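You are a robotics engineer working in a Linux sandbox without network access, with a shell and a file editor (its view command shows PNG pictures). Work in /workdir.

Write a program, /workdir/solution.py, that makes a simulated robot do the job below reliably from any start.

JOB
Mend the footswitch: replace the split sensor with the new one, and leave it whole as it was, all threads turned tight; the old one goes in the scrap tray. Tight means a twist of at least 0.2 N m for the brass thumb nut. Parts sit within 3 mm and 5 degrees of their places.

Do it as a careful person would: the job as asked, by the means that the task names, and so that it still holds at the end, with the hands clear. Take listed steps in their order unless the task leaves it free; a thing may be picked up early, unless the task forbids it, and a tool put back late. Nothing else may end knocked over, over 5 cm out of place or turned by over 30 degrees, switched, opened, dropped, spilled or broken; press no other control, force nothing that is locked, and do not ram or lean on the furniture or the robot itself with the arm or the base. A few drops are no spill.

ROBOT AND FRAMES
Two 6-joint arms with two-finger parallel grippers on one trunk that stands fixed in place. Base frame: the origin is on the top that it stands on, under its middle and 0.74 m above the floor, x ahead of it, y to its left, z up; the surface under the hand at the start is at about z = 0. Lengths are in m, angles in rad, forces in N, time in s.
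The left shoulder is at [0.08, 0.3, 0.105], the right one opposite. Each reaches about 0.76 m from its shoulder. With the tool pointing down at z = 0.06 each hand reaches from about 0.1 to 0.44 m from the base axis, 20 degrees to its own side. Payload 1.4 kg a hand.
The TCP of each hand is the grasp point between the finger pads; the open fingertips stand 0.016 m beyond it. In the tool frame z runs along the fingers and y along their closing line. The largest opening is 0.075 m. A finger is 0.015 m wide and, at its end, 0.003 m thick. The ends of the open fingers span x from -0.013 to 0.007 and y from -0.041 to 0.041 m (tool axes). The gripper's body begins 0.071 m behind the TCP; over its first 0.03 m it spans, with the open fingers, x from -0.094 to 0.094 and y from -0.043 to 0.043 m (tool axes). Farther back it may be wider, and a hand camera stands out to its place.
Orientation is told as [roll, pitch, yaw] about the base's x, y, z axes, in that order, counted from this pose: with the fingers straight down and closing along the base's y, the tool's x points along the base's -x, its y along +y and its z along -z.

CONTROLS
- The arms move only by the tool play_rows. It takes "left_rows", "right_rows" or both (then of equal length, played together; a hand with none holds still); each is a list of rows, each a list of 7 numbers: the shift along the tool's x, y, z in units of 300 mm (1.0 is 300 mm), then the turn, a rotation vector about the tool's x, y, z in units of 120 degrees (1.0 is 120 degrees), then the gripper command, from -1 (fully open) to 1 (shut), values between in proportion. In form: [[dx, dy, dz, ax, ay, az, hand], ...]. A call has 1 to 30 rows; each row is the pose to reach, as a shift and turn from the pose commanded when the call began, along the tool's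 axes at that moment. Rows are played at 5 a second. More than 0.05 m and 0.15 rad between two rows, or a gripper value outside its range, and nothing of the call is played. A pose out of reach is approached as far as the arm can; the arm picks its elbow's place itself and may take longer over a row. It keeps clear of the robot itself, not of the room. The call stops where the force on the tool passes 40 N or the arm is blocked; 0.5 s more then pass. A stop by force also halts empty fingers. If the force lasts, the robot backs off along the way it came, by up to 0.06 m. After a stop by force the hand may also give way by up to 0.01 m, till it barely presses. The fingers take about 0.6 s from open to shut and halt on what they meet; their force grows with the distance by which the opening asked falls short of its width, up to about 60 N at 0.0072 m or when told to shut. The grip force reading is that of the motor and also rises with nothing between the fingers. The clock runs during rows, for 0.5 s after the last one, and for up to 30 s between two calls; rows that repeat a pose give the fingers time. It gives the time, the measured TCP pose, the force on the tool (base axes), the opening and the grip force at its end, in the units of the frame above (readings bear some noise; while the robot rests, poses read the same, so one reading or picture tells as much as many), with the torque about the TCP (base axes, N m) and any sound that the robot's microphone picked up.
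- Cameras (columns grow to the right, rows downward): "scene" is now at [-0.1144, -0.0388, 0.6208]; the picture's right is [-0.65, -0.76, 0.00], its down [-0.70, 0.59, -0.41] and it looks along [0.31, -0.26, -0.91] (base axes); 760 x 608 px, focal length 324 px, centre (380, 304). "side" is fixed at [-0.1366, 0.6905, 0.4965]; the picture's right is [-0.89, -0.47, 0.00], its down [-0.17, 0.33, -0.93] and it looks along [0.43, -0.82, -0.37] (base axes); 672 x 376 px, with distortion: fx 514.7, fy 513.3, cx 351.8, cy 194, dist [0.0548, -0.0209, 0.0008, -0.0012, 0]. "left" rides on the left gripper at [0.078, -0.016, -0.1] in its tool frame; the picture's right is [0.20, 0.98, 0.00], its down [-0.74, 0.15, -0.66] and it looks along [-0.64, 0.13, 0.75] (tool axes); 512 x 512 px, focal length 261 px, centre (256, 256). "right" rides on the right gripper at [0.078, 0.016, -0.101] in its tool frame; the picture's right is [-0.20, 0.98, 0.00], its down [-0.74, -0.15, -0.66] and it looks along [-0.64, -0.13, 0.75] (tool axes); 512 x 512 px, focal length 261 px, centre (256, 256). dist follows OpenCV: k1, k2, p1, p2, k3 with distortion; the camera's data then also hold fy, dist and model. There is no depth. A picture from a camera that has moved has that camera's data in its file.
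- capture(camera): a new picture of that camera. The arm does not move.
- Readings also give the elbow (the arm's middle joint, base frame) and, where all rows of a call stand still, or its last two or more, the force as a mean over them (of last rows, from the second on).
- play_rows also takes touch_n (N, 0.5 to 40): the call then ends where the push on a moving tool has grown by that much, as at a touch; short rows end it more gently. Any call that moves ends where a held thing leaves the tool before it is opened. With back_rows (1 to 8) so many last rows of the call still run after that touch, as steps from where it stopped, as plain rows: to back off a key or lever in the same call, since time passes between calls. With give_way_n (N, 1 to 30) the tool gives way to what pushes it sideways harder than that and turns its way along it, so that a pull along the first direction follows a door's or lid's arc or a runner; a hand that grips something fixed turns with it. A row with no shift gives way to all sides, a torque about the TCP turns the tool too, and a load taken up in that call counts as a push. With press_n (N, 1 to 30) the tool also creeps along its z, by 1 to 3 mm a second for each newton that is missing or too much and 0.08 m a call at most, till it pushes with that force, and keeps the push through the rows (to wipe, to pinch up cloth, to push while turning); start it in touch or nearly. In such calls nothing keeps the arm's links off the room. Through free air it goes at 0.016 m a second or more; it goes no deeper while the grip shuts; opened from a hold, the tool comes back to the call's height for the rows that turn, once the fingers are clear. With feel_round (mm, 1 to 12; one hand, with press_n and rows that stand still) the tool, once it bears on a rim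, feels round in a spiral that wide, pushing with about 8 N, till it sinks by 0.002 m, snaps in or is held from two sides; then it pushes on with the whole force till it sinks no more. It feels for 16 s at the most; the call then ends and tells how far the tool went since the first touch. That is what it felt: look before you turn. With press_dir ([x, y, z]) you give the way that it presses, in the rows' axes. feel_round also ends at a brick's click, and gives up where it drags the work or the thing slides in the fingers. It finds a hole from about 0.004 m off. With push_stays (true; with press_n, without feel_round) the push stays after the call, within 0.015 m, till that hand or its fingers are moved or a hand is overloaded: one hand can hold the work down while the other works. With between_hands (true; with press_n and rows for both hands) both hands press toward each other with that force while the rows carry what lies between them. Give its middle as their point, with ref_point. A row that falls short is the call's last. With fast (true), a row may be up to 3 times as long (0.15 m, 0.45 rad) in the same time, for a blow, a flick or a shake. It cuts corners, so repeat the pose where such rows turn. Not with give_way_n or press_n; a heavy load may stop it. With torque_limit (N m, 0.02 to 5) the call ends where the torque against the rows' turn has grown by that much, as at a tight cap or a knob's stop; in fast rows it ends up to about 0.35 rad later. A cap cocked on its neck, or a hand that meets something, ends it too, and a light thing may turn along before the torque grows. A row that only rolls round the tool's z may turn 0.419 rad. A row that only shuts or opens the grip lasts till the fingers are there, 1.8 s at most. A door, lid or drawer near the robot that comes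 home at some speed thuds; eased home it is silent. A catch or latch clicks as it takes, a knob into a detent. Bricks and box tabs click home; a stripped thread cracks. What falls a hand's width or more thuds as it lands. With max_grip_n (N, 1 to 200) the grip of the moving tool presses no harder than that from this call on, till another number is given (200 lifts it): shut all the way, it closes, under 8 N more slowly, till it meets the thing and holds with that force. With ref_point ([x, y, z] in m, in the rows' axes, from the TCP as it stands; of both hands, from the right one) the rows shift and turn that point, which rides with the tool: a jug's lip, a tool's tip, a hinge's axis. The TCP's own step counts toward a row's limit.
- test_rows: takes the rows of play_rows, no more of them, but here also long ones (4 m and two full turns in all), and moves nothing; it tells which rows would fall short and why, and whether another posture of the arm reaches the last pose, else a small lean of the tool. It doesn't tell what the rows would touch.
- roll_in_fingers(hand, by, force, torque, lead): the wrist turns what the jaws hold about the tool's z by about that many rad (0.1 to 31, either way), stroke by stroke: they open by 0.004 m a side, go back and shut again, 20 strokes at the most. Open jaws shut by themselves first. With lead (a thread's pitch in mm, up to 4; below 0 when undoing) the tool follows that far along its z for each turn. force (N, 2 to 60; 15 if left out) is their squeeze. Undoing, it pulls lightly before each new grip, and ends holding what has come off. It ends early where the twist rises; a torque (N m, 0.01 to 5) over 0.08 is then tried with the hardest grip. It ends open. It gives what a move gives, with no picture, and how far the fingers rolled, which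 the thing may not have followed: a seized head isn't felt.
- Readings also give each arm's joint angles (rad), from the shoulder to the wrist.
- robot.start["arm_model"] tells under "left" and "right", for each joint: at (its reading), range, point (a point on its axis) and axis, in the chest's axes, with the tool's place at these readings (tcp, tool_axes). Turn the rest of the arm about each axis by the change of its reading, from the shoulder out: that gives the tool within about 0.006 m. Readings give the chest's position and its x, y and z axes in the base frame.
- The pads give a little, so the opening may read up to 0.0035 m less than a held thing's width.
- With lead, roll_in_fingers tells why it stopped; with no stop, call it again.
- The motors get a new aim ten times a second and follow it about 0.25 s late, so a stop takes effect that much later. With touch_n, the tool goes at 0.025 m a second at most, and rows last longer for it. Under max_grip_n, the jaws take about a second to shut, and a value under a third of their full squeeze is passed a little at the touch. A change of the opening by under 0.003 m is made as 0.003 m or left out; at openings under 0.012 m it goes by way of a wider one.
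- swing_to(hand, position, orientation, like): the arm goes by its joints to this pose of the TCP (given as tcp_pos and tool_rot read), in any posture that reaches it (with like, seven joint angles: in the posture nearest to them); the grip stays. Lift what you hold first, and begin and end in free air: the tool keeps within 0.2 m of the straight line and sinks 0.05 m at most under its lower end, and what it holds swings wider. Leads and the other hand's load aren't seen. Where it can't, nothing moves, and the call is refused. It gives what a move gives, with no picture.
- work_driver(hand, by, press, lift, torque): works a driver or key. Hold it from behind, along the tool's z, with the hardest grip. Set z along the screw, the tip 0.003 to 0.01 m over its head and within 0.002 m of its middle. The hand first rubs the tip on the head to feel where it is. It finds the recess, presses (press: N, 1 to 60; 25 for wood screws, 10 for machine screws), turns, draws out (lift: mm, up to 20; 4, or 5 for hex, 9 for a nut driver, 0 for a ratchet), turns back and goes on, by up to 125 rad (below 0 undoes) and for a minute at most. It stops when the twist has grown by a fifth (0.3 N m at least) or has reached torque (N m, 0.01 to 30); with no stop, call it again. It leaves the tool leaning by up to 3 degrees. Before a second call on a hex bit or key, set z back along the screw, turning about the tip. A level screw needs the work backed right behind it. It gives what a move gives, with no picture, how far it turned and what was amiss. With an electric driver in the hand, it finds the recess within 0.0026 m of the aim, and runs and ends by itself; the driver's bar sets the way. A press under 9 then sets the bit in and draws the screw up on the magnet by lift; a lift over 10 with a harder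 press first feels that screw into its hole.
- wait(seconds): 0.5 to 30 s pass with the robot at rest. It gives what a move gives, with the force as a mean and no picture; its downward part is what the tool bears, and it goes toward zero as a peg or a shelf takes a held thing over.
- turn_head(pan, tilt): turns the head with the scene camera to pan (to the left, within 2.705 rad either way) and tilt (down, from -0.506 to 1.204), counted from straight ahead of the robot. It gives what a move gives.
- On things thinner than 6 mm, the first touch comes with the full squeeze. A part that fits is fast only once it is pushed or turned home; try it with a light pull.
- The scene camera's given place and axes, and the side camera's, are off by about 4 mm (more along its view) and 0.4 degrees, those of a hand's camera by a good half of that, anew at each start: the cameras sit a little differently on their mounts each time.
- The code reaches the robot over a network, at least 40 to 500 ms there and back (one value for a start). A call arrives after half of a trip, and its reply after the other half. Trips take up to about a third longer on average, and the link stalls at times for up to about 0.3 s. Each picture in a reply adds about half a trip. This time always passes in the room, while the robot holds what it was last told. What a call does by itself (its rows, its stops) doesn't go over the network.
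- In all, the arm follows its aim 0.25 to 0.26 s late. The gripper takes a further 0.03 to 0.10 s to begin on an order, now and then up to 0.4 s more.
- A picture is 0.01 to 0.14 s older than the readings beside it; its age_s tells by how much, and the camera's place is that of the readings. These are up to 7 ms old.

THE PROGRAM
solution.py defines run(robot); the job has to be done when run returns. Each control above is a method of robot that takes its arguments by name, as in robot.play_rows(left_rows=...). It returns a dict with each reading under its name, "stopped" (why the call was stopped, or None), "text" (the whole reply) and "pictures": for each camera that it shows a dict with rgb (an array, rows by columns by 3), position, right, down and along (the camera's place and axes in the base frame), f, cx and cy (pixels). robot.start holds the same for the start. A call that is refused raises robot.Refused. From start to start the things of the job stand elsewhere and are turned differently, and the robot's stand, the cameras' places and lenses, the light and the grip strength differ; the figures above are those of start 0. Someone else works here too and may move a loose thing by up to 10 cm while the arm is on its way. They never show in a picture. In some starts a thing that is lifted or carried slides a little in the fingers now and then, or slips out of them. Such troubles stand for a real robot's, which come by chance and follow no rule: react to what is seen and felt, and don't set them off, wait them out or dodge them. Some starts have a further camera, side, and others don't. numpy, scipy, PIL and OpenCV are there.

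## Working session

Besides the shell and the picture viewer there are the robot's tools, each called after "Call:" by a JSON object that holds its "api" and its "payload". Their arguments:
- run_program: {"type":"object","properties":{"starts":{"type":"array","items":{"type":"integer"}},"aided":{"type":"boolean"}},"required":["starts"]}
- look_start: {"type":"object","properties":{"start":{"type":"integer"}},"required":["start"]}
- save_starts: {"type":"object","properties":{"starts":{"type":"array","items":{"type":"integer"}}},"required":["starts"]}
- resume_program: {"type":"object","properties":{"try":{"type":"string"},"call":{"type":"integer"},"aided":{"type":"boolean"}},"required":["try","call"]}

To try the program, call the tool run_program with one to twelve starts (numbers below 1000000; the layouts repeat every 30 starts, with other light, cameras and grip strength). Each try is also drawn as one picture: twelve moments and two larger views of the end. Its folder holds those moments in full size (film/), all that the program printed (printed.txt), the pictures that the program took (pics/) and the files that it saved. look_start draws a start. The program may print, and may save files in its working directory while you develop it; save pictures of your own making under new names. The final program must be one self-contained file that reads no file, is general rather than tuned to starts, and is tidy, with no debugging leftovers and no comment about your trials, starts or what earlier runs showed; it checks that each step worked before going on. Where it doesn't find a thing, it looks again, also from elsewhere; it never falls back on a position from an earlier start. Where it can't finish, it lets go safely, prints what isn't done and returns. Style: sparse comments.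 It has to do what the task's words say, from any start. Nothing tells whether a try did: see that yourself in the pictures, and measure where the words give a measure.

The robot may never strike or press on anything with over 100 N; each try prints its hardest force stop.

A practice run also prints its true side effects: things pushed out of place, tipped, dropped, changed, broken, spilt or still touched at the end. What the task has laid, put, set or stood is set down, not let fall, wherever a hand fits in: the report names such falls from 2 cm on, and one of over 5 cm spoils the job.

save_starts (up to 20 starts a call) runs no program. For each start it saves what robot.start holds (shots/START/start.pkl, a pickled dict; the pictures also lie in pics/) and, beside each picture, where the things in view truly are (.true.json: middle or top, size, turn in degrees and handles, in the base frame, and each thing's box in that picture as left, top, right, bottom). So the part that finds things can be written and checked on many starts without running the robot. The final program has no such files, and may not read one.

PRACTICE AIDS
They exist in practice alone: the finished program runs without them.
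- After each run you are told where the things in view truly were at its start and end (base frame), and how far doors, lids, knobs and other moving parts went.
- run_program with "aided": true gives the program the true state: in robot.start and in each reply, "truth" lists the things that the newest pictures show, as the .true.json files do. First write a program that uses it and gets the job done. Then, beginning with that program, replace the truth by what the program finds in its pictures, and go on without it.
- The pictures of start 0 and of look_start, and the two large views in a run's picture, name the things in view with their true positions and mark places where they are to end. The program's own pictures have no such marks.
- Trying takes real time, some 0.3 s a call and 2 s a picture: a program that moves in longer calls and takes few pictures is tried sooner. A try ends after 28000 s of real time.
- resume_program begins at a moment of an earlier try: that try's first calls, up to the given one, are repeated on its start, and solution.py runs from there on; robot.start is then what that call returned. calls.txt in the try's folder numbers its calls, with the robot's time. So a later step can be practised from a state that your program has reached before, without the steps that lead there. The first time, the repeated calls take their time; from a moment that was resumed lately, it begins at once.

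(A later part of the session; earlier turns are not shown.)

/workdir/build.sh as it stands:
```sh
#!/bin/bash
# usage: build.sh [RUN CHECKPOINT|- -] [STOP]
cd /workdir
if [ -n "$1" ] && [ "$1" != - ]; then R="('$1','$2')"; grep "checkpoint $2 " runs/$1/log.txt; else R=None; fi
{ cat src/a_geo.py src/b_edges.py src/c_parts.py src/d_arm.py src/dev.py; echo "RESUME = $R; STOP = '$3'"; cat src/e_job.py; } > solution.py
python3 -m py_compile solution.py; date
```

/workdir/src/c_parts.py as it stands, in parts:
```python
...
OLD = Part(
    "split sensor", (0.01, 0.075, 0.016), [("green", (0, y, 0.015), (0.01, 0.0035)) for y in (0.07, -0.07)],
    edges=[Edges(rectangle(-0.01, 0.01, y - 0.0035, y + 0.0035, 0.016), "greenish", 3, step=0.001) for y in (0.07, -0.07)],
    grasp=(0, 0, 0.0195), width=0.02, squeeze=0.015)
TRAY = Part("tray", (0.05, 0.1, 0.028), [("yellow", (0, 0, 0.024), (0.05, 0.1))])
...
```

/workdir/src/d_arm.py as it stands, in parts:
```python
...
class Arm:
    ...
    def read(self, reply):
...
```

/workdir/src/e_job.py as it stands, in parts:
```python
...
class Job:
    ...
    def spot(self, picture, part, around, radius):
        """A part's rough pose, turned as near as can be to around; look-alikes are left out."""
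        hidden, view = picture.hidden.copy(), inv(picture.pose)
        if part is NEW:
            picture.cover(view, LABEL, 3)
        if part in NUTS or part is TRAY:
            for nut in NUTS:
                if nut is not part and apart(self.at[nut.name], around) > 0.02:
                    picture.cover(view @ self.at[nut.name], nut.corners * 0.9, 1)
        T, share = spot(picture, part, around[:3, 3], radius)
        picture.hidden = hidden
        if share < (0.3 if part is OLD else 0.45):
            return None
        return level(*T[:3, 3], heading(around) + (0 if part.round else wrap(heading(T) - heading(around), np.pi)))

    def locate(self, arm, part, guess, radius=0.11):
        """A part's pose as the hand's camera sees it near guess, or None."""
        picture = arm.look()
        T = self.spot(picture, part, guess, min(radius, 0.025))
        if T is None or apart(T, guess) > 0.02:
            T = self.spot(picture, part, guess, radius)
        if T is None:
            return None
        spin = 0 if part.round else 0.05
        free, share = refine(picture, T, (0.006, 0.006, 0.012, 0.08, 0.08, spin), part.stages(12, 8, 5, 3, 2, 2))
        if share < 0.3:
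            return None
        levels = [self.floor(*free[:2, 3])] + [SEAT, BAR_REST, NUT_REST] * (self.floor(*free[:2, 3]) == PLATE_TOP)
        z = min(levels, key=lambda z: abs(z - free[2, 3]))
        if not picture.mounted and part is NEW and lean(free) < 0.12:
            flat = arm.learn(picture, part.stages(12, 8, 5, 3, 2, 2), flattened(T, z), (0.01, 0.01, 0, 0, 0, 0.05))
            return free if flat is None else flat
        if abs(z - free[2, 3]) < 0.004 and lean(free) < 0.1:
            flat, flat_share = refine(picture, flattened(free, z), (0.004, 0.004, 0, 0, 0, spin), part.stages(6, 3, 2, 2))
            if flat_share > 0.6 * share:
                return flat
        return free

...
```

Call:
{"api": "run_program", "payload": {"starts": [0], "aided": true}}

```text
start 0: the program ran to its end; ended at 192 s after 90 calls; force stops 0; side effects: sensor old is still touched; picture: runs/012_start0/film.png
truly, at the start (base frame, m): sensor middle [0.256, 0.031, 0.008], turned 166.0 degrees; red pressure bar middle [0.257, -0.29, 0.037], turned -90.0 degrees; brass thumb nut middle [0.257, -0.193, 0.039], turned -90.0 degrees; brass thumb nut middle [0.257, -0.387, 0.039], turned -90.0 degrees; split sensor middle [0.257, -0.29, 0.019], turned -90.0 degrees; scrap tray top [0.225, -0.55, 0.004], turned -101.0 degrees; yellow lead middle [0.344, 0.29, 0.003]; red lead middle [0.344, 0.36, 0.003]; green lead middle [0.344, 0.22, 0.003]; sensor mount middle [0.257, -0.29, 0.022], turned -90.0 degrees; teal t-shirt middle [0.53, -0.166, 0.046], its own corners (two of the hem, then the upper outer ends) [[0.629, -0.209, 0.002], [0.597, -0.19, 0.002], [0.627, -0.127, 0.031], [0.626, -0.14, 0.004]], the middle of its top edge [0.472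, -0.145, 0.079], 13% lying open; yellow jack plug middle [0.217, 0.312, 0.007], turned -96.0 degrees; yellow jack plug middle [0.217, 0.268, 0.007], turned -114.0 degrees; red jack plug middle [0.217, 0.338, 0.007], turned -95.0 degrees; green jack plug middle [0.217, 0.242, 0.007], turned -111.0 degrees; red jack plug middle [0.217, 0.382, 0.007], turned -95.0 degrees
truly, at the end (base frame, m): sensor middle [0.256, 0.031, 0.008], turned 166.0 degrees; red pressure bar middle [0.335, -0.247, 0.01], turned -90.0 degrees; brass thumb nut middle [0.291, -0.18, 0.018], turned 90.0 degrees; brass thumb nut middle [0.292, -0.4, 0.018], turned 121.0 degrees; split sensor middle [0.226, -0.55, 0.053], turned -101.0 degrees; scrap tray top [0.225, -0.55, 0.004], turned -101.0 degrees; scrap tray middle [0.225, -0.55, 0.014], turned -101.0 degrees; yellow lead middle [0.344, 0.29, 0.003]; red lead middle [0.344, 0.36, 0.003]; green lead middle [0.344, 0.22, 0.003]; empty drink can middle [0.052, -0.47, 0.058], turned -15.0 degrees; yellow jack plug middle [0.217, 0.268, 0.007], turned -114.0 degrees; green jack plug middle [0.217, 0.242, 0.007], turned -111.0 degrees; green jack plug middle [0.217, 0.198, 0.007], turned -101.0 degrees; sensor mount middle [0.257, -0.29, 0.022], turned -90.0 degrees; footswitch leaflet middle [0.533, -0.594, 0.133], turned -94.0 degrees
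Traceback (most recent call last):
  File "solution.py", line 1091, in run
    step(job, *args)
    ~~~~^^^^^^^^^^^^
  File "solution.py", line 1043, in scrap
    self.put_down(arm, raised(tray, TRAY_FLOOR))
                       ~~~~~~^^^^^^^^^^^^^^^^^^
  File "solution.py", line 78, in raised
    return shift(z=z - T[2, 3]) @ T
                       ~^^^^^^
TypeError: 'NoneType' object is not subscriptable
```

```bash
cd /workdir; cut -c1-170 runs/012_start0/log.txt | grep -v '^  sight\|fast' | sed 's/aim-q \[[^]]*\] //' | tail -135
```

```text
  spot mount [258.0 -280.0 0.0|0.0 0.0 0.0] 0.57
  4s play r 5  [11.8 -85.6 124.0|-0.3 -0.2 -17.1] w75.0 F [-0.3, 1.9, 0.2] M -0.03 G 0.0  
  5s play r 4  [-1.5 1.2 124.5|0.2 0.3 6.1] w75.0 F [1.0, 0.2, 0.1] M 0.02 G 0.1  
eye [-1.79 -0.38  1.09  0.48 -0.04 -0.66] 134 146
  spot mount [-2.0 -14.0 0.0|0.0 0.0 0.0] 0.74
  pic 0
=== checkpoint survey call 4 sim 5.2 real 14
  11s play r 15  [0.2 96.5 80.5|0.2 -0.0 -93.4] w38.1 F [0.9, -0.4, 0.4] M 0.0 G 0.1  
  pic 1
  12s play r 3  [-0.7 97.1 50.3|-0.1 -0.2 -93.8] w38.1 F [0.1, 0.0, 0.0] M -0.01 G 0.0  
  pic 2
  pic 3
  refine [0.1 96.9 33.7|0.0 0.0 0.0] 45 56
  pic 4
  refine [0.1 96.9 36.4|0.0 0.0 0.0] 41 54
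  pic 5
  refine [0.2 96.9 38.4|-0.3 0.4 90.1] 39 42
  held [-0.1 1.4 0.4|-0.0 -0.0 0.0] 0.93
  73s play r 2  [-1.9 96.6 65.0|-0.5 0.1 -0.0] w26.0 F [0.5, -0.8, -2.2] M 0.04 G 22.9  
  pic 6
  refine [-0.4 96.6 45.9|0.0 0.5 90.0] 32 42
  held [-0.0 1.4 0.4|-0.0 -0.0 0.0] 0.76
  75s play r 5  [35.1 110.3 65.2|0.2 -0.0 29.9] w26.0 F [-2.1, -0.7, -1.0] M -0.05 G 23.0  
  pic 7
  refine [36.6 110.3 46.6|-0.1 -0.1 119.8] 25 42
  held [-0.1 1.5 0.4|-0.0 -0.0 0.0] 0.6
  77s play r 3  [36.0 108.3 36.2|-0.2 -0.3 29.7] w26.0 F [-0.3, 0.2, 0.7] M 0.01 G 22.9  
  77s play r 1  [34.7 110.0 30.1|0.1 0.1 30.3] w26.0 F [-1.0, -1.3, 1.4] M 0.0 G 23.0  
  78s play r 1  [35.3 108.9 29.5|-0.0 -0.0 29.9] w26.0 F [-0.3, 1.1, 6.3] M -0.03 G 22.9  
  80s play r 1  [34.6 108.8 30.0|0.1 0.1 30.0] w38.9 F [0.0, -1.4, -0.4] M 0.0 G 0.0  
  81s play r 5  [32.6 108.0 79.4|0.2 0.4 30.3] w38.9 F [0.7, -0.1, -1.3] M -0.02 G 0.1  
=== checkpoint undo0 call 30 sim 81.1 real 157
  87s play r 26  [-2.1 -97.9 78.7|0.2 -0.4 -147.1] w38.9 F [0.2, 0.2, 0.4] M -0.02 G 0.1  
  pic 8
  88s play r 3  [-2.2 -97.4 49.4|-0.2 -0.4 -147.0] w38.9 F [1.7, -0.2, 0.8] M 0.0 G 0.1  
  pic 9
  pic 10
  refine [-0.1 -97.0 33.3|0.0 -0.0 0.0] 38 56
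  pic 11
  refine [-0.1 -97.1 36.2|0.0 -0.0 0.0] 39 56
  pic 12
  refine [-0.2 -97.5 38.2|-0.1 -0.2 90.3] 36 41
  held [-0.1 0.9 0.1|-0.0 -0.0 0.0] 0.88
  150s play r 2  [-1.7 -97.5 65.1|0.5 0.3 0.1] w25.7 F [-0.8, 0.7, -1.5] M 0.0 G 17.7  
  pic 13
  refine [-0.0 -96.7 46.2|0.2 -0.6 90.4] 29 42
  held [-0.1 0.8 0.1|-0.0 -0.0 0.0] 0.69
  151s play r 3  [35.1 -110.9 66.3|-0.0 -0.0 -15.3] w25.7 F [0.2, 1.2, -1.6] M -0.04 G 17.8  
  pic 14
  refine [36.3 -109.8 47.5|0.0 -0.1 74.8] 26 42
  held [-0.0 0.8 0.1|-0.0 -0.0 0.0] 0.62
  153s play r 3  [35.0 -110.4 35.9|0.2 -0.2 -15.2] w25.7 F [-0.3, 0.5, 0.9] M -0.01 G 17.5  
  153s play r 1  [35.1 -109.2 29.6|0.1 0.1 -14.8] w25.7 F [-0.3, -0.7, 0.6] M 0.01 G 18.0  
  154s play r 1  [35.1 -109.9 29.0|0.1 0.0 -15.0] w25.7 F [0.7, 0.0, 6.3] M 0.01 G 17.8  
  156s play r 1  [34.7 -109.8 29.5|0.1 0.1 -15.0] w39.8 F [-0.5, 1.2, 0.7] M -0.02 G 0.0  
  157s play r 5  [33.8 -108.6 79.9|0.2 0.5 -14.9] w39.8 F [-1.0, -1.6, -1.1] M -0.03 G 0.0  
=== checkpoint undo1 call 56 sim 157.1 real 296
  160s play r 11  [-0.5 26.8 99.2|0.0 -0.1 -89.8] w35.9 F [1.4, -1.0, 1.3] M 0.06 G 0.1  
  pic 15
  spot bar [0.0 0.0 27.0|0.0 0.0 0.0] 0.94
  refine [0.2 -0.2 26.1|-0.1 -0.4 0.0] 151 208
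  refine [0.3 -0.2 27.0|0.0 0.0 0.0] 146 208
  162s play r 3  [-0.6 26.9 66.9|-0.3 0.1 -89.8] w35.9 F [-0.7, 1.3, 0.7] M -0.05 G 0.1  
  pic 16
  spot bar [0.3 -0.2 27.0|0.0 0.0 0.0] 0.93
  refine [0.1 -0.8 26.6|0.4 3.7 -0.0] 139 208
  refine [0.4 -0.9 27.0|-0.0 0.0 0.1] 130 208
  163s play r 2  [-1.4 26.0 48.6|-0.2 -0.3 -90.2] w35.9 F [0.8, 0.9, 0.9] M -0.03 G 0.0  
  164s play r 1  [-0.3 26.8 48.2|0.0 -0.2 -90.2] w11.4 F [-0.5, 0.6, -0.1] M 0.0 G 50.9  
  pic 17
  refine [-0.6 0.1 25.7|0.8 -0.2 -0.2] 84 118
  held [-0.0 -0.8 0.0|-0.9 -0.0 -0.1] 0.71
  166s play r 4  [-2.3 27.5 69.9|-0.1 -0.1 -90.1] w11.4 F [-1.1, -0.1, -2.1] M 0.03 G 51.0  
  pic 18
  refine [-2.3 -0.2 46.6|0.7 0.0 -0.1] 92 118
  held [0.0 -0.8 0.0|-0.9 -0.0 -0.1] 0.78
  167s play r 3  [77.0 66.8 68.4|-0.6 -1.2 -90.2] w11.4 F [-2.7, -0.7, -2.5] M 0.04 G 50.7  
  pic 19
  refine [77.3 39.0 45.9|-0.3 0.5 -0.1] 97 118
  held [-0.0 -0.8 0.0|-0.9 -0.0 -0.1] 0.82
  168s play r 4  [78.0 67.1 29.5|-0.6 -1.0 -90.0] w11.4 F [-0.2, 0.0, 0.5] M 0.02 G 50.5  
  169s play r 1  [77.8 67.3 23.1|-0.5 -1.0 -90.4] w11.4 F [0.5, 0.0, 0.3] M 0.0 G 51.0  
  170s play r 1  [79.0 69.4 21.4|0.0 -0.5 -89.8] w11.4 F [0.5, -0.4, 1.8] M 0.06 G 50.8  
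  171s play r 1  [79.3 68.0 20.9|-0.1 -0.4 -90.1] w11.4 F [-1.2, -0.5, 5.5] M 0.0 G 50.3  
  172s play r 1  [78.6 68.8 21.6|-0.2 -0.2 -90.1] w25.3 F [-0.2, -0.7, -0.3] M 0.03 G 0.0  
  174s play r 6  [78.0 70.2 79.1|-0.3 -0.3 -89.7] w25.3 F [-0.6, -0.9, -0.7] M -0.01 G 0.0  
=== checkpoint baroff call 73 sim 173.8 real 330
  spot tray [-74.0 -290.0 0.0|0.0 0.0 24.0] 0.18
  179s play r 10  [0.2 -200.4 114.4|-0.1 -0.0 -43.5] w75.0 F [-1.4, 2.0, -1.0] M 0.01 G 0.2  
  pic 20
  spot tray [-32.0 -262.0 0.0|0.0 0.0 168.0] 0.87
  183s play r 7  [1.0 0.7 90.1|0.2 -0.2 -90.1] w44.0 F [1.2, -1.0, 0.9] M 0.04 G 0.0  
  pic 21
  spot split sensor [0.0 0.0 11.0|0.0 0.0 0.0] 0.53
  refine [0.2 -0.2 10.4|0.4 -2.0 0.5] 67 108
  refine [-0.4 -0.3 10.2|0.0 -0.0 0.6] 69 108
  185s play r 3  [-0.4 -0.6 47.5|-0.2 0.0 -89.6] w44.0 F [-0.4, 1.1, 1.3] M 0.0 G 0.0  
  pic 22
  spot split sensor [-0.4 -0.3 10.2|0.0 0.0 0.0] 0.57
  refine [-0.0 -0.4 11.2|0.1 1.7 -0.3] 79 108
  refine [0.4 -0.5 11.0|-0.0 0.0 -0.3] 79 108
  186s play r 2  [0.0 0.1 29.8|-0.3 0.0 -90.5] w44.0 F [0.4, 0.5, 0.8] M 0.02 G 0.1  
  187s play r 1  [0.0 0.8 28.7|-0.3 0.0 -90.5] w18.7 F [0.0, -0.9, 0.9] M 0.03 G 28.4  
  pic 23
  refine [-0.4 -0.0 11.8|0.8 0.3 -0.2] 74 95
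  held [0.2 0.4 -2.6|-0.8 -0.0 -0.5] 0.78
  190s play r 7  [-1.3 1.4 63.7|-0.6 0.0 -90.7] w18.7 F [-0.5, -0.5, -2.2] M 0.0 G 28.9  
  pic 24
  refine [-1.7 0.5 46.6|0.8 0.6 -0.2] 65 95
  held [0.4 0.4 -2.6|-0.8 -0.0 -0.5] 0.68
  192s play r 9  [-34.2 -262.1 64.4|-0.1 -1.2 -102.6] w18.7 F [-1.6, 2.3, -1.3] M -0.01 G 28.9  
  pic 25
  refine [-34.9 -262.7 47.5|-0.4 0.1 -12.1] 60 95
  held [0.5 0.4 -2.6|-0.8 -0.0 -0.5] 0.63
  spot tray [-34.0 -254.0 0.0|0.0 0.0 168.0] 0.44
Traceback (most recent call last):
  File "solution.py", line 1091, in run
    step(job, *args)
    ~~~~^^^^^^^^^^^^
  File "solution.py", line 1043, in scrap
    self.put_down(arm, raised(tray, TRAY_FLOOR))
                       ~~~~~~^^^^^^^^^^^^^^^^^^
  File "solution.py", line 78, in raised
    return shift(z=z - T[2, 3]) @ T
                       ~^^^^^^
TypeError: 'NoneType' object is not subscriptable
```

```bash
cd /workdir; python3 - <<'E'
s=open('src/e_job.py').read()
s=s.replace("if share < (0.3 if part is OLD else 0.45):","if share < (0.28 if part in (OLD, TRAY) else 0.45):")
s=s.replace("(0.006, 0.006, 0.012, 0.08, 0.08, spin)","(0.006, 0.006, 0.012, 0.08, 0.08 if part.round else 0.02, spin)")
open('src/e_job.py','w').write(s)
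E
./build.sh 012_start0 baroff; sed -n 70,76p runs/012_start0/calls.txt
```

```text
=== checkpoint baroff call 73 sim 173.8 real 330
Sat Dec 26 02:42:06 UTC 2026
70 169.9 s play_rows
71 170.7 s play_rows
72 172.0 s play_rows
73 173.8 s play_rows
74 175.1 s turn_head
75 175.1 s capture
76 179.1 s play_rows
```

Call:
{"api": "resume_program", "payload": {"try": "012_start0", "call": 73, "aided": true}}

```text
start 0: the program ran to its end; ended at 445 s after 190 calls; force stops 0; side effects: none; picture: runs/013_start0/film.png
truly, at the start (base frame, m): sensor middle [0.256, 0.031, 0.008], turned 166.0 degrees; red pressure bar middle [0.257, -0.29, 0.037], turned -90.0 degrees; brass thumb nut middle [0.257, -0.193, 0.039], turned -90.0 degrees; brass thumb nut middle [0.257, -0.387, 0.039], turned -90.0 degrees; split sensor middle [0.257, -0.29, 0.019], turned -90.0 degrees; scrap tray top [0.225, -0.55, 0.004], turned -101.0 degrees; yellow lead middle [0.344, 0.29, 0.003]; red lead middle [0.344, 0.36, 0.003]; green lead middle [0.344, 0.22, 0.003]; sensor mount middle [0.257, -0.29, 0.022], turned -90.0 degrees; teal t-shirt middle [0.53, -0.166, 0.046], its own corners (two of the hem, then the upper outer ends) [[0.629, -0.209, 0.002], [0.597, -0.19, 0.002], [0.627, -0.127, 0.031], [0.626, -0.14, 0.004]], the middle of its top edge [0.472, -0.145, 0.079], 13% lying open; yellow jack plug middle [0.217, 0.312, 0.007], turned -96.0 degrees; yellow jack plug middle [0.217, 0.268, 0.007], turned -114.0 degrees; red jack plug middle [0.217, 0.338, 0.007], turned -95.0 degrees; green jack plug middle [0.217, 0.242, 0.007], turned -111.0 degrees; red jack plug middle [0.217, 0.382, 0.007], turned -95.0 degrees
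truly, at the end (base frame, m): sensor middle [0.256, -0.289, 0.019], turned 90.0 degrees; red pressure bar middle [0.256, -0.289, 0.037], turned -90.0 degrees; brass thumb nut middle [0.257, -0.193, 0.039], turned 122.0 degrees; brass thumb nut middle [0.256, -0.387, 0.039], turned 31.0 degrees; split sensor middle [0.225, -0.54, 0.012], turned -102.0 degrees; scrap tray top [0.225, -0.55, 0.004], turned -101.0 degrees; sensor mount middle [0.256, -0.29, 0.022], turned -90.0 degrees; yellow lead middle [0.344, 0.29, 0.003]; red lead middle [0.344, 0.36, 0.003]; green lead middle [0.344, 0.22, 0.003]; scrap tray middle [0.225, -0.55, 0.014], turned -101.0 degrees; yellow jack plug middle [0.217, 0.312, 0.007], turned -96.0 degrees; yellow jack plug middle [0.217, 0.268, 0.007], turned -114.0 degrees; red jack plug middle [0.217, 0.338, 0.007], turned -95.0 degrees; green jack plug middle [0.217, 0.242, 0.007], turned -111.0 degrees; red jack plug middle [0.217, 0.382, 0.007], turned -95.0 degrees
~^^^^^^^^^^^^^^^^^^^^^^^^^^^^^^^^^^^^^^^^^^^^^^^^^^^^^^^^^^^^^^^^^^^^^^^^^^^^^^^^^^^
  File "solution.py", line 450, in play
    reply = self.read(self.robot.play_rows(**{self.hand + "_rows": rows}, **options))
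                      ~~~~~~~~~~~~~~~~~~~~^^^^^^^^^^^^^^^^^^^^^^^^^^^^^^^^^^^^^^^^^^
  File "solution.py", line 693, in f
    r = a(**k)
           ~~~~~~~~~~~~^^
Refused: row 1 steps farther than a row can; nothing moved
```

```bash
cd /workdir; cut -c1-170 runs/013_start0/log.txt | grep -v '^  sight\|^  pic\|^  spot' | sed 's/aim-q \[[^]]*\] //' | sed -n '14,260p'
```

```text
  held [-0.0 -0.5 -0.5|-0.7 0.0 -0.3] 0.6
  193s play r 9  [-33.8 -262.6 66.2|-0.2 -0.9 -102.2] w18.7 F [-0.7, 1.7, -0.4] M -0.04 G 28.3  
  refine [-33.9 -262.4 47.2|-0.1 0.2 -11.9] 56 94
  held [0.1 -0.5 -0.5|-0.7 0.0 -0.3] 0.6
  194s play r 1  [-34.0 -253.7 63.6|-0.3 -0.3 -102.3] w18.7 F [1.5, -3.3, 0.0] M 0.03 G 28.8  
  refine [-34.2 -253.3 44.5|0.4 0.3 -11.9] 57 94
  held [0.2 -0.5 -0.4|-0.7 0.0 -0.3] 0.61
  196s play r 4  [-35.5 -253.5 30.3|-0.4 -0.7 -102.2] w18.7 F [0.7, 0.0, 0.0] M -0.03 G 28.3  
  196s play r 1  [-33.9 -252.8 25.5|-0.2 -0.6 -102.5] w18.7 F [-0.2, -1.3, 3.4] M -0.02 G 28.4  
  197s play r 1  [-34.9 -254.0 24.8|-0.2 -0.7 -102.5] w18.7 F [0.7, 0.9, 5.5] M -0.04 G 28.4  
  198s play r 1  [-34.5 -253.7 25.3|-0.2 -0.7 -102.4] w32.6 F [0.1, -0.8, -0.4] M -0.02 G 0.1  
  200s play r 6  [-34.3 -251.1 79.0|-0.6 -0.4 -102.4] w32.6 F [-0.9, -1.0, -1.5] M 0.02 G 0.1  
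  refine [-33.1 -251.9 6.5|0.4 0.1 -11.7] 64 108
  refine [-33.2 -252.2 4.0|-0.0 -0.0 -12.0] 51 108
=== checkpoint scrap call 98 sim 200.1 real 384
  209s play r 20  [2.0 322.1 85.1|0.2 0.2 -13.8] w43.6 F [-1.1, -2.7, -1.7] M 0.01 G 0.0  
  refine [-0.8 320.0 1.8|0.3 0.3 76.3] 117 122
  refine [-0.6 319.8 0.0|-0.0 -0.0 76.4] 101 122
  210s play r 4  [-1.8 319.2 38.0|0.1 -0.2 -13.6] w43.6 F [0.3, 1.0, 0.8] M -0.01 G 0.1  
  refine [-0.1 320.8 2.4|0.6 0.4 76.1] 117 122
  212s play r 2  [-0.2 319.6 19.3|-0.0 0.1 -14.1] w43.6 F [-0.1, 0.9, -0.1] M 0.02 G 0.0  
  213s play r 1  [-0.3 319.5 18.9|-0.1 0.1 -14.2] w18.7 F [-0.7, -1.2, -0.1] M 0.04 G 28.4  
  refine [1.3 319.4 0.3|0.4 0.1 75.8] 60 81
  held [-0.3 1.7 -0.9|-0.2 -0.0 -0.1] 0.74
  216s play r 9  [-1.0 319.3 62.2|-0.6 0.4 -14.0] w18.7 F [0.4, 0.6, -1.9] M 0.02 G 28.7  
  refine [-0.7 318.5 43.4|0.8 0.8 76.0] 60 80
  held [-0.4 1.7 -0.9|-0.2 -0.0 -0.1] 0.75
  216s play r 1  [-1.6 318.9 66.5|-0.9 0.5 -14.1] w18.7 F [-0.2, -0.7, -1.0] M 0.01 G 28.5  
  219s play r 11  [0.5 0.0 64.7|-0.2 -0.6 -90.0] w18.7 F [1.6, 0.1, -0.2] M -0.02 G 28.8  
  refine [4.4 -1.9 48.0|-0.5 -0.4 0.1] 59 80
  held [-0.4 1.7 -0.9|-0.2 -0.0 -0.1] 0.74
  221s play r 3  [-1.1 3.3 38.5|-0.4 -0.2 -90.1] w18.7 F [-1.2, -0.5, -0.9] M 0.02 G 28.9  
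  refine [-1.0 0.8 20.1|0.0 0.3 -0.1] 59 80
  held [-0.4 1.7 -0.9|-0.2 -0.0 -0.2] 0.74
  miss 1.4 [-1.0 0.8 20.1|0.0 0.3 -0.1]
  222s play r 1  [-0.9 1.5 39.9|-0.2 -0.3 -90.1] w18.7 F [0.8, -0.6, -0.9] M -0.02 G 29.0  
  refine [-0.5 0.5 21.2|-0.0 0.2 0.4] 59 80
  held [-0.4 1.7 -0.9|-0.2 -0.0 -0.2] 0.74
  miss 1.11 [-0.5 0.5 21.2|-0.0 0.2 0.4]
  223s play r 1  [-0.8 2.0 39.8|-0.3 -0.3 -90.5] w18.7 F [0.2, 0.3, -0.9] M -0.01 G 28.7  
  refine [-0.3 0.4 21.2|-0.0 0.3 -0.2] 59 80
  held [-0.4 1.7 -0.9|-0.2 -0.0 -0.2] 0.74
  miss 0.62 [-0.3 0.4 21.2|-0.0 0.3 -0.2]
  224s play r 3  [-0.2 2.4 33.4|0.2 -0.3 -90.1] w18.7 F [-0.4, -0.6, 1.5] M 0.0 G 29.1  
  refine [0.0 0.1 14.7|-0.1 -0.1 -0.2] 50 80
  held [-0.4 1.7 -0.9|-0.2 -0.0 -0.2] 0.62
  225s play r 1  [-0.3 2.1 29.0|0.2 -0.3 -90.3] w18.7 F [0.2, 0.4, 6.0] M 0.01 G 28.5  
  refine [-0.8 0.0 10.6|-0.1 -0.2 -0.2] 62 80
  refine [-1.1 -1.0 8.3|-1.9 -0.2 -0.2] 69 80
  held [0.6 2.7 1.5|1.6 -0.0 -0.1] 0.86
  226s play r 1  [-0.6 1.4 29.5|0.2 -0.3 -90.5] w32.6 F [0.0, -0.1, -0.1] M 0.01 G 0.1  
  228s play r 4  [-1.4 2.1 70.2|0.2 -0.3 -90.5] w32.6 F [1.3, -0.4, -0.7] M 0.04 G 0.1  
  refine [-0.1 0.7 12.4|1.0 0.1 -0.5] 99 122
  refine [-0.2 0.2 11.0|0.0 -0.0 -0.4] 91 122
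=== checkpoint new call 125 sim 227.8 real 450
  229s play r 1  [-1.2 2.2 78.6|0.4 -0.3 -90.5] w32.6 F [1.1, -0.5, -0.7] M 0.04 G 0.1  
  230s play r 4  [76.6 70.8 85.4|-0.3 0.1 -90.0] w35.6 F [-1.8, -0.1, -0.9] M 0.01 G 0.1  
  refine [78.9 42.4 -0.1|0.6 0.1 -0.2] 157 205
  refine [78.9 42.4 -0.0|0.0 0.0 -0.1] 137 205
  232s play r 3  [78.2 70.7 41.0|0.0 -0.2 -90.1] w35.6 F [0.4, -0.8, 0.6] M 0.0 G 0.1  
  refine [78.6 42.5 -1.6|-0.2 0.2 0.1] 141 208
  refine [78.9 42.5 -0.0|0.0 0.0 -0.0] 145 208
  234s play r 2  [78.1 71.1 22.8|-0.1 0.2 -90.1] w35.6 F [0.6, 0.7, 1.7] M -0.03 G 0.0  
  235s play r 1  [78.2 71.3 22.8|-0.1 0.2 -90.1] w11.4 F [-0.1, 0.2, 2.3] M 0.02 G 37.2  
  refine [77.7 42.2 -1.3|0.1 0.1 0.1] 79 116
  held [0.0 1.5 0.8|0.1 -0.0 -0.2] 0.68
  237s play r 9  [76.5 72.0 67.9|-0.6 -0.1 -90.1] w11.4 F [0.8, -0.5, -2.4] M 0.03 G 37.3  
  refine [76.6 41.9 44.3|-0.2 0.6 -0.1] 102 116
  held [-0.1 1.6 0.8|0.1 -0.0 -0.2] 0.88
  238s play r 1  [75.2 71.2 68.9|-1.1 -0.3 -90.3] w11.4 F [-1.3, -0.5, -1.9] M 0.03 G 37.6  
  239s play r 3  [-2.4 29.0 71.8|-0.5 0.1 -90.3] w11.4 F [2.4, 0.4, -0.1] M -0.03 G 38.1  
  refine [-2.6 0.5 48.4|-0.0 0.4 0.3] 94 116
  held [-0.1 1.6 0.8|0.1 -0.0 -0.2] 0.81
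  240s play r 1  [-2.6 29.6 68.9|-0.4 -0.0 -90.5] w11.4 F [0.1, 0.8, -0.8] M 0.01 G 37.9  
  refine [-2.8 0.1 45.2|-0.1 0.3 -0.2] 97 116
  held [-0.1 1.6 0.8|0.1 -0.0 -0.2] 0.84
  miss 3.32 [-2.8 0.1 45.2|-0.1 0.3 -0.2]
  241s play r 1  [-2.1 29.6 68.1|-0.5 0.1 -90.3] w11.4 F [-0.9, 1.6, -1.7] M 0.02 G 38.1  
  refine [-2.5 -0.1 44.1|0.0 0.6 -0.2] 94 116
  held [-0.1 1.6 0.8|0.1 -0.0 -0.2] 0.81
  miss 2.94 [-2.5 -0.1 44.1|0.0 0.6 -0.2]
  242s play r 1  [-1.6 29.4 68.9|-0.2 0.2 -90.1] w11.4 F [0.9, -0.1, -2.4] M -0.01 G 37.1  
  refine [-1.6 -0.2 45.0|0.1 0.2 -0.0] 92 116
  held [-0.1 1.6 0.8|0.1 -0.0 -0.2] 0.79
  miss 1.66 [-1.6 -0.2 45.0|0.1 0.2 -0.0]
  243s play r 1  [-1.6 30.2 68.7|-0.3 0.2 -90.2] w11.4 F [-0.7, 0.1, -2.0] M 0.05 G 38.2  
  refine [-1.5 -0.2 45.0|0.1 0.2 -0.2] 92 116
  held [-0.1 1.6 0.8|0.1 -0.0 -0.2] 0.79
  miss 1.87 [-1.5 -0.2 45.0|0.1 0.2 -0.2]
  244s play r 1  [-1.5 30.0 69.1|-0.2 0.1 -90.1] w11.4 F [-0.9, -0.2, -1.2] M -0.02 G 38.0  
  refine [-1.4 0.3 45.3|0.0 0.2 -0.0] 94 116
  held [-0.1 1.6 0.8|0.1 -0.0 -0.2] 0.81
  miss 1.45 [-1.4 0.3 45.3|0.0 0.2 -0.0]
  245s play r 3  [-0.7 29.3 58.9|-0.4 0.1 -90.3] w11.4 F [1.6, 0.7, 0.1] M -0.01 G 37.7  
  refine [-1.1 0.4 35.0|0.0 0.5 0.1] 86 116
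  held [-0.1 1.6 0.8|0.1 -0.0 -0.1] 0.74
  246s play r 3  [-1.1 30.8 50.1|-0.3 0.2 -90.0] w11.4 F [0.6, -1.0, 4.5] M -0.06 G 38.0  
  refine [-0.8 0.5 26.6|0.0 0.2 -0.0] 88 116
  held [-0.1 1.6 0.8|0.1 -0.0 -0.1] 0.76
  248s play r 1  [-0.9 29.7 50.6|-0.2 0.1 -90.2] w24.4 F [-0.3, 0.4, -0.2] M 0.0 G 0.1  
  249s play r 2  [-1.6 29.9 69.3|-0.2 0.1 -90.2] w24.4 F [-0.3, 0.0, -1.2] M 0.06 G 0.0  
  refine [-0.6 0.4 26.9|0.1 0.0 0.0] 116 162
  refine [-0.6 0.4 27.0|0.0 0.0 0.0] 117 161
=== checkpoint baron call 155 sim 249.0 real 488
  250s play r 1  [-3.0 29.9 77.1|-0.4 0.1 -90.2] w24.4 F [-0.4, -0.1, -1.2] M -0.03 G 0.0  
  254s play r 18  [36.9 109.2 88.5|-0.2 0.4 29.8] w38.5 F [-3.0, -0.8, -0.9] M -0.02 G 0.1  
  refine [35.0 110.4 9.8|0.9 0.6 119.9] 52 56
  refine [34.9 110.5 10.2|0.0 0.0 119.9] 48 56
  256s play r 3  [35.6 111.2 46.4|-0.1 0.0 30.0] w38.5 F [0.3, -0.1, 1.5] M 0.04 G 0.1  
  refine [35.9 111.0 8.8|0.9 -0.8 119.9] 44 56
  refine [35.2 110.6 10.2|0.0 -0.0 119.9] 48 56
  257s play r 2  [35.3 109.6 29.2|-0.2 0.1 29.8] w38.5 F [0.3, -0.5, 1.1] M 0.01 G 0.1  
  258s play r 1  [35.3 109.4 29.1|-0.1 0.1 29.8] w26.0 F [0.5, 0.8, 2.5] M -0.03 G 22.4  
  refine [35.2 110.7 10.2|0.2 0.1 120.0] 34 42
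  held [0.2 1.0 0.1|-0.0 -0.0 0.0] 0.81
  260s play r 7  [33.3 111.5 65.2|0.0 0.3 29.7] w26.0 F [1.2, 0.4, -1.5] M -0.01 G 22.3  
  refine [35.3 111.5 46.6|0.2 0.0 119.6] 26 42
  held [0.1 1.1 0.1|-0.0 -0.0 0.0] 0.62
  263s play r 9  [0.3 97.2 65.8|-0.1 -0.0 90.0] w26.0 F [1.4, 1.2, -0.4] M 0.02 G 22.8  
  refine [1.2 97.0 47.1|0.2 0.0 179.8] 21 42
  held [0.1 1.1 0.1|-0.0 -0.0 0.0] 0.5
  264s play r 1  [-0.6 96.1 63.7|0.2 -0.1 90.0] w26.0 F [1.3, 0.5, -0.4] M 0.0 G 23.1  
  refine [-0.6 97.2 45.2|0.0 -0.4 -180.0] 25 42
  held [0.2 1.0 0.1|-0.0 -0.0 0.0] 0.6
  miss 0.58 [-0.6 97.2 45.2|0.0 -0.4 -180.0]
  265s play r 3  [0.5 96.1 55.5|-0.2 -0.0 89.9] w26.0 F [0.3, 0.8, 2.7] M 0.03 G 22.4  
  refine [0.5 97.7 37.1|-0.1 -0.0 180.0] 41 42
  held [0.1 1.1 0.1|-0.0 -0.0 0.0] 0.98
  266s play r 1  [0.0 96.5 55.2|0.2 -0.0 89.9] w38.9 F [-0.6, -1.0, -0.2] M 0.01 G 0.0  
  267s play r 2  [-0.9 97.0 67.8|0.6 0.2 89.9] w38.9 F [0.1, 0.0, -0.2] M -0.01 G 0.0  
  refine [0.4 98.0 36.6|0.4 -0.3 180.0] 45 56
=== checkpoint nuton0 call 174 sim 267.1 real 521
  refine [0.3 97.0 37.9|-0.0 0.0 0.0] 43 56
  268s play r 1  [-0.6 96.2 77.1|0.7 0.3 89.8] w38.9 F [0.1, 0.0, -1.9] M 0.01 G 0.1  
  271s play r 9  [-0.0 97.3 79.1|-0.0 0.3 151.1] w38.9 F [0.4, 1.7, 0.3] M -0.04 G 0.0  
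  272s play r 3  [-1.7 98.1 55.7|0.0 -0.0 151.4] w38.9 F [0.2, 0.7, 0.3] M 0.0 G 0.1  
  278s play r 27 {'fast': True} [-0.1 97.4 55.2|0.1 -0.2 151.5] w38.3 F [0.5, 1.2, 0.8] M -0.03 G 0.1  
  refine [0.0 97.2 37.1|-0.0 -0.0 0.0] 47 56
  285s play r 27 {'fast': True} [-0.1 97.3 54.7|-0.1 0.1 151.3] w38.3 F [1.4, 2.1, 0.3] M -0.02 G 0.0  
  refine [0.0 97.2 36.5|-0.0 -0.0 0.0] 42 56
  291s play r 27 {'fast': True} [-0.7 97.6 53.8|-0.2 -0.3 151.7] w37.6 F [1.0, 1.0, 0.5] M -0.04 G 0.0  
  refine [-0.0 97.2 35.9|-0.0 -0.0 0.0] 44 56
  298s play r 27 {'fast': True} [0.9 97.3 53.2|0.0 0.5 151.3] w37.8 F [0.7, 1.5, 0.5] M -0.01 G 0.1  
  refine [-0.0 97.1 35.3|-0.0 -0.0 0.0] 40 56
  304s play r 27 {'fast': True} [-1.0 98.0 52.0|0.0 -0.4 151.3] w38.1 F [1.7, 1.5, 0.6] M 0.01 G 0.1  
  refine [0.0 97.2 34.5|-0.0 -0.0 0.0] 43 56
  311s play r 27 {'fast': True} [-0.0 96.7 51.5|0.2 0.1 151.3] w37.8 F [-0.5, 0.9, -0.4] M -0.02 G 0.0  
  refine [-0.0 97.2 34.0|-0.0 -0.0 0.0] 44 56
  317s play r 27 {'fast': True} [-0.7 97.9 51.1|-0.0 -0.2 151.7] w38.3 F [-0.6, 1.6, 0.7] M -0.02 G 0.0  
  refine [-0.1 97.1 33.3|-0.0 -0.0 0.0] 43 56
  324s play r 27 {'fast': True} [-0.8 95.2 51.3|0.2 0.3 151.3] w38.3 F [1.3, 1.2, 1.3] M -0.01 G 0.0  
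  refine [-0.0 97.2 32.7|-0.0 -0.0 0.0] 43 52
  328s play r 13 {'fast': True} [-0.6 97.9 49.5|0.2 -0.3 -93.1] w25.3 F [0.4, 0.2, 0.8] M 0.27 G 23.1  
  329s play r 1  [-0.3 97.8 49.7|0.2 -0.2 -94.7] w38.5 F [2.0, 0.4, -0.1] M 0.06 G 0.0  
  332s play r 12 {'fast': True} [-0.6 98.7 49.8|-0.3 -0.2 151.7] w38.5 F [0.9, 2.1, 0.3] M -0.05 G 0.1  
  refine [-0.0 97.1 32.2|-0.0 -0.0 0.0] 41 56
  336s play r 13 {'fast': True} [-0.3 95.7 49.3|0.4 -0.5 -93.9] w25.3 F [1.4, -2.8, 2.3] M 0.25 G 18.7  
  337s play r 1  [-0.7 96.1 49.1|0.3 -0.7 -94.7] w38.3 F [0.2, 0.0, -0.2] M 0.02 G 0.0  
  340s play r 12 {'fast': True} [-1.0 98.3 49.7|-0.2 -0.3 151.4] w38.3 F [0.7, 1.6, 0.5] M -0.01 G 0.0  
  refine [-0.0 97.1 32.1|-0.0 -0.0 0.0] 37 56
  341s play r 3  [-2.7 100.0 80.2|-0.2 -0.2 151.3] w38.3 F [-0.8, -1.4, -1.2] M -0.05 G 0.1  
=== checkpoint tight0 call 204 sim 341.1 real 652
  347s play r 26  [36.0 -110.2 88.5|-0.3 0.3 -30.1] w38.3 F [-1.6, 1.4, -0.7] M 0.02 G 0.0  
  refine [35.7 -110.8 8.4|0.7 0.7 60.0] 47 56
  refine [35.3 -110.1 10.2|0.0 0.0 60.0] 45 56
  348s play r 3  [35.4 -108.9 46.4|0.1 -0.2 -29.8] w38.3 F [-0.4, -0.9, 0.5] M 0.01 G 0.0  
  refine [36.3 -111.3 8.0|1.0 0.5 60.0] 50 56
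  refine [35.4 -110.5 10.2|0.0 0.0 60.0] 47 56
  350s play r 2  [35.2 -109.6 28.5|-0.2 0.0 -30.2] w38.3 F [0.0, -0.1, 1.1] M 0.03 G 0.0  
  350s play r 1  [35.0 -109.7 28.3|-0.2 -0.1 -30.1] w25.7 F [1.2, -0.8, 3.2] M -0.01 G 17.8  
  refine [35.8 -110.1 10.2|-0.0 0.1 59.9] 34 41
  held [0.0 0.9 -0.7|-0.0 -0.0 0.0] 0.83
  353s play r 7  [35.0 -107.6 64.6|-0.1 0.5 -30.2] w25.7 F [-0.2, 0.0, -1.7] M -0.02 G 17.2  
  refine [35.9 -108.5 46.5|0.4 0.2 60.0] 30 41
  held [0.0 0.9 -0.7|-0.0 -0.0 0.0] 0.73
  355s play r 9  [0.1 -94.8 65.1|-0.1 0.1 -90.1] w25.7 F [1.5, -0.7, -0.1] M 0.04 G 17.7  
  refine [0.7 -94.8 47.3|0.2 0.0 0.2] 14 39
  refine [0.6 -95.0 46.8|1.8 -0.0 0.2] 20 40
  held [0.3 1.1 -0.2|-1.6 0.0 0.0] 0.5
  356s play r 1  [0.7 -93.6 63.4|-0.3 -1.8 -89.9] w25.7 F [1.6, -1.7, 0.0] M 0.05 G 16.9  
  refine [-0.4 -95.6 45.1|-0.1 0.4 -0.1] 20 41
  held [0.3 1.1 -0.2|-1.6 0.0 0.0] 0.49
  miss 1.5 [-0.4 -95.6 45.1|-0.1 0.4 -0.1]
  357s play r 1  [-0.2 -94.1 63.5|-0.3 -1.6 -89.9] w25.7 F [-0.6, -0.1, -1.5] M -0.02 G 17.2  
  refine [-0.3 -95.8 45.2|-0.0 0.2 -0.1] 20 41
  held [0.3 1.1 -0.2|-1.6 0.0 0.0] 0.49
  miss 1.29 [-0.3 -95.8 45.2|-0.0 0.2 -0.1]
  358s play r 1  [-0.2 -94.1 63.6|-0.4 -1.7 -90.2] w25.7 F [0.7, 1.6, -1.3] M -0.01 G 17.9  
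  refine [-0.5 -95.7 45.4|-0.0 0.3 -0.1] 20 41
  held [0.3 1.1 -0.2|-1.6 0.0 0.0] 0.49
  miss 1.41 [-0.5 -95.7 45.4|-0.0 0.3 -0.1]
  359s play r 1  [-0.1 -94.7 63.6|-0.1 -1.6 -90.1] w25.7 F [-0.9, -0.1, -1.0] M 0.0 G 18.2  
  refine [-0.2 -95.8 45.5|0.1 0.1 -0.0] 20 41
  held [0.3 1.1 -0.2|-1.6 0.0 0.0] 0.49
  miss 1.2 [-0.2 -95.8 45.5|0.1 0.1 -0.0]
  360s play r 1  [0.0 -94.6 63.7|-0.1 -1.7 -90.0] w25.7 F [-1.3, 1.3, -1.0] M -0.02 G 17.6  
  refine [-0.5 -96.5 45.5|-0.1 0.1 -0.0] 21 40
  held [0.3 1.1 -0.2|-1.6 0.0 0.0] 0.53
  miss 0.71 [-0.5 -96.5 45.5|-0.1 0.1 -0.0]
  362s play r 3  [0.9 -95.0 56.0|0.0 -2.2 -90.0] w25.5 F [-0.5, -0.7, 0.7] M 0.04 G 16.9  
  refine [0.0 -97.9 37.8|-0.6 0.1 -0.2] 35 40
  held [0.2 1.5 -0.2|-1.6 0.0 0.0] 0.88
  363s play r 1  [0.1 -94.7 54.8|-0.4 -1.9 -90.1] w39.6 F [0.0, -0.8, 0.0] M 0.02 G 0.1  
  364s play r 2  [0.2 -93.3 69.6|-0.3 -2.1 -90.1] w39.6 F [0.0, -0.1, -1.5] M 0.02 G 0.0  
  refine [0.2 -99.1 35.3|0.8 -1.5 -0.2] 51 56
  refine [-0.5 -101.9 32.0|-0.0 0.0 -0.2] 38 56
=== checkpoint nuton1 call 230 sim 363.6 real 700
  refine [0.1 -97.1 37.9|0.0 0.0 0.0] 36 56
  365s play r 1  [-0.0 -92.0 76.8|-0.3 -2.0 -90.1] w39.6 F [-0.6, -0.2, -0.8] M -0.01 G 0.0  
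  371s play r 28  [-0.6 -96.2 80.5|0.0 -0.0 99.4] w39.6 F [1.7, 0.2, 1.4] M -0.02 G 0.2  
  372s play r 3  [0.2 -95.1 54.9|-0.0 -0.2 99.9] w39.6 F [1.3, -1.5, 1.5] M 0.03 G 0.1  
  379s play r 27 {'fast': True} [-0.6 -96.5 54.8|-0.0 0.4 99.7] w38.3 F [-0.4, -0.3, 0.0] M -0.01 G 0.1  
  refine [0.3 -97.0 37.5|-0.0 0.0 0.0] 38 56
  385s play r 27 {'fast': True} [-0.1 -95.2 54.4|-0.1 -0.3 99.5] w38.3 F [-0.3, 1.1, 0.4] M -0.01 G 0.0  
  refine [0.3 -96.9 36.9|-0.0 0.0 0.0] 43 56
  392s play r 27 {'fast': True} [-0.9 -96.6 54.3|0.0 0.2 99.7] w37.4 F [0.8, 1.0, -0.7] M -0.03 G 0.0  
  refine [0.3 -97.0 36.0|-0.0 0.0 0.0] 39 53
  398s play r 27 {'fast': True} [-0.0 -94.3 53.0|-0.1 -0.2 99.6] w37.8 F [1.6, 0.8, 0.9] M -0.03 G 0.0  
  refine [0.4 -97.0 35.4|-0.0 0.0 0.0] 39 56
  405s play r 27 {'fast': True} [-1.0 -96.5 52.7|0.1 0.3 99.6] w38.1 F [-0.1, 1.0, -0.2] M -0.03 G 0.0  
  refine [0.3 -96.9 34.6|-0.0 0.0 0.0] 37 53
  412s play r 27 {'fast': True} [-0.3 -95.7 51.7|-0.1 -0.2 99.7] w38.1 F [0.9, 0.2, -0.3] M -0.03 G 0.0  
  refine [0.3 -96.9 34.0|-0.0 0.0 0.0] 40 56
  418s play r 27 {'fast': True} [0.3 -96.9 51.3|-0.1 0.4 99.7] w37.6 F [1.5, -0.2, 0.5] M 0.03 G 0.0  
  refine [0.3 -97.0 33.4|-0.0 0.0 0.0] 37 56
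  425s play r 27 {'fast': True} [0.4 -95.5 50.3|-0.2 -0.1 99.6] w38.3 F [1.0, 0.3, 0.3] M -0.06 G 0.0  
  refine [0.4 -97.0 32.6|-0.0 0.0 0.0] 43 56
  429s play r 13 {'fast': True} [-1.0 -98.4 49.6|0.7 -0.7 -145.2] w25.3 F [0.7, 0.0, 1.4] M 0.18 G 20.9  
  430s play r 1  [-0.6 -97.8 49.7|0.4 -0.6 -146.2] w38.3 F [0.2, -1.0, 0.7] M 0.03 G 0.0  
  433s play r 12 {'fast': True} [-0.9 -94.7 50.0|-0.3 -0.2 99.7] w38.3 F [1.5, 0.7, 0.0] M -0.04 G 0.1  
  refine [0.3 -97.0 32.1|-0.0 0.0 0.0] 42 56
  436s play r 13 {'fast': True} [-0.7 -97.4 50.0|0.5 -0.6 -146.2] w25.3 F [-0.7, -1.5, 2.4] M 0.16 G 19.9  
  437s play r 1  [-0.6 -97.4 50.4|0.6 -0.4 -146.3] w38.3 F [0.1, -1.3, 0.0] M 0.03 G 0.0  
  440s play r 12 {'fast': True} [-0.1 -94.5 49.6|-0.1 -0.3 99.8] w38.3 F [0.8, -0.1, 0.6] M -0.04 G 0.0  
  refine [0.4 -97.0 32.3|-0.0 0.0 0.0] 39 56
  443s play r 13 {'fast': True} [13.9 -93.1 49.6|-0.1 -3.4 22.3] w22.4 F [0.9, -0.4, 0.7] M 0.0 G 0.1 stopped in row 6 (right 
  444s play r 0 restart [13.7 -92.7 49.5|-0.0 -3.3 22.2] w22.4 F [-0.3, -0.1, -0.2] M 0.0 G 0.1  
  444s play r 1  [13.7 -92.6 49.5|-0.0 -3.3 22.2] w38.5 F [0.1, 0.0, -0.8] M -0.01 G 0.1  
Traceback (most recent call last):
  File "solution.py", line 1091, in run
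    step(job, *args)
    ~~~~^^^^^^^^^^^^
  File "solution.py", line 1070, in tighten
    arm.play(arm.against_friction(arm.arc(0, y, z1 + grasp, z1 + grasp, low, high)), fast=True)
    ~~~~~~~~^^^^^^^^^^^^^^^^^^^^^^^^^^^^^^^^^^^^^^^^^^^^^^^^^^^^^^^^^^^^^^^^^^^^^^^^^^^^^^^^^^^
  File "solution.py", line 450, in play
    reply = self.read(self.robot.play_rows(**{self.hand + "_rows": rows}, **options))
```

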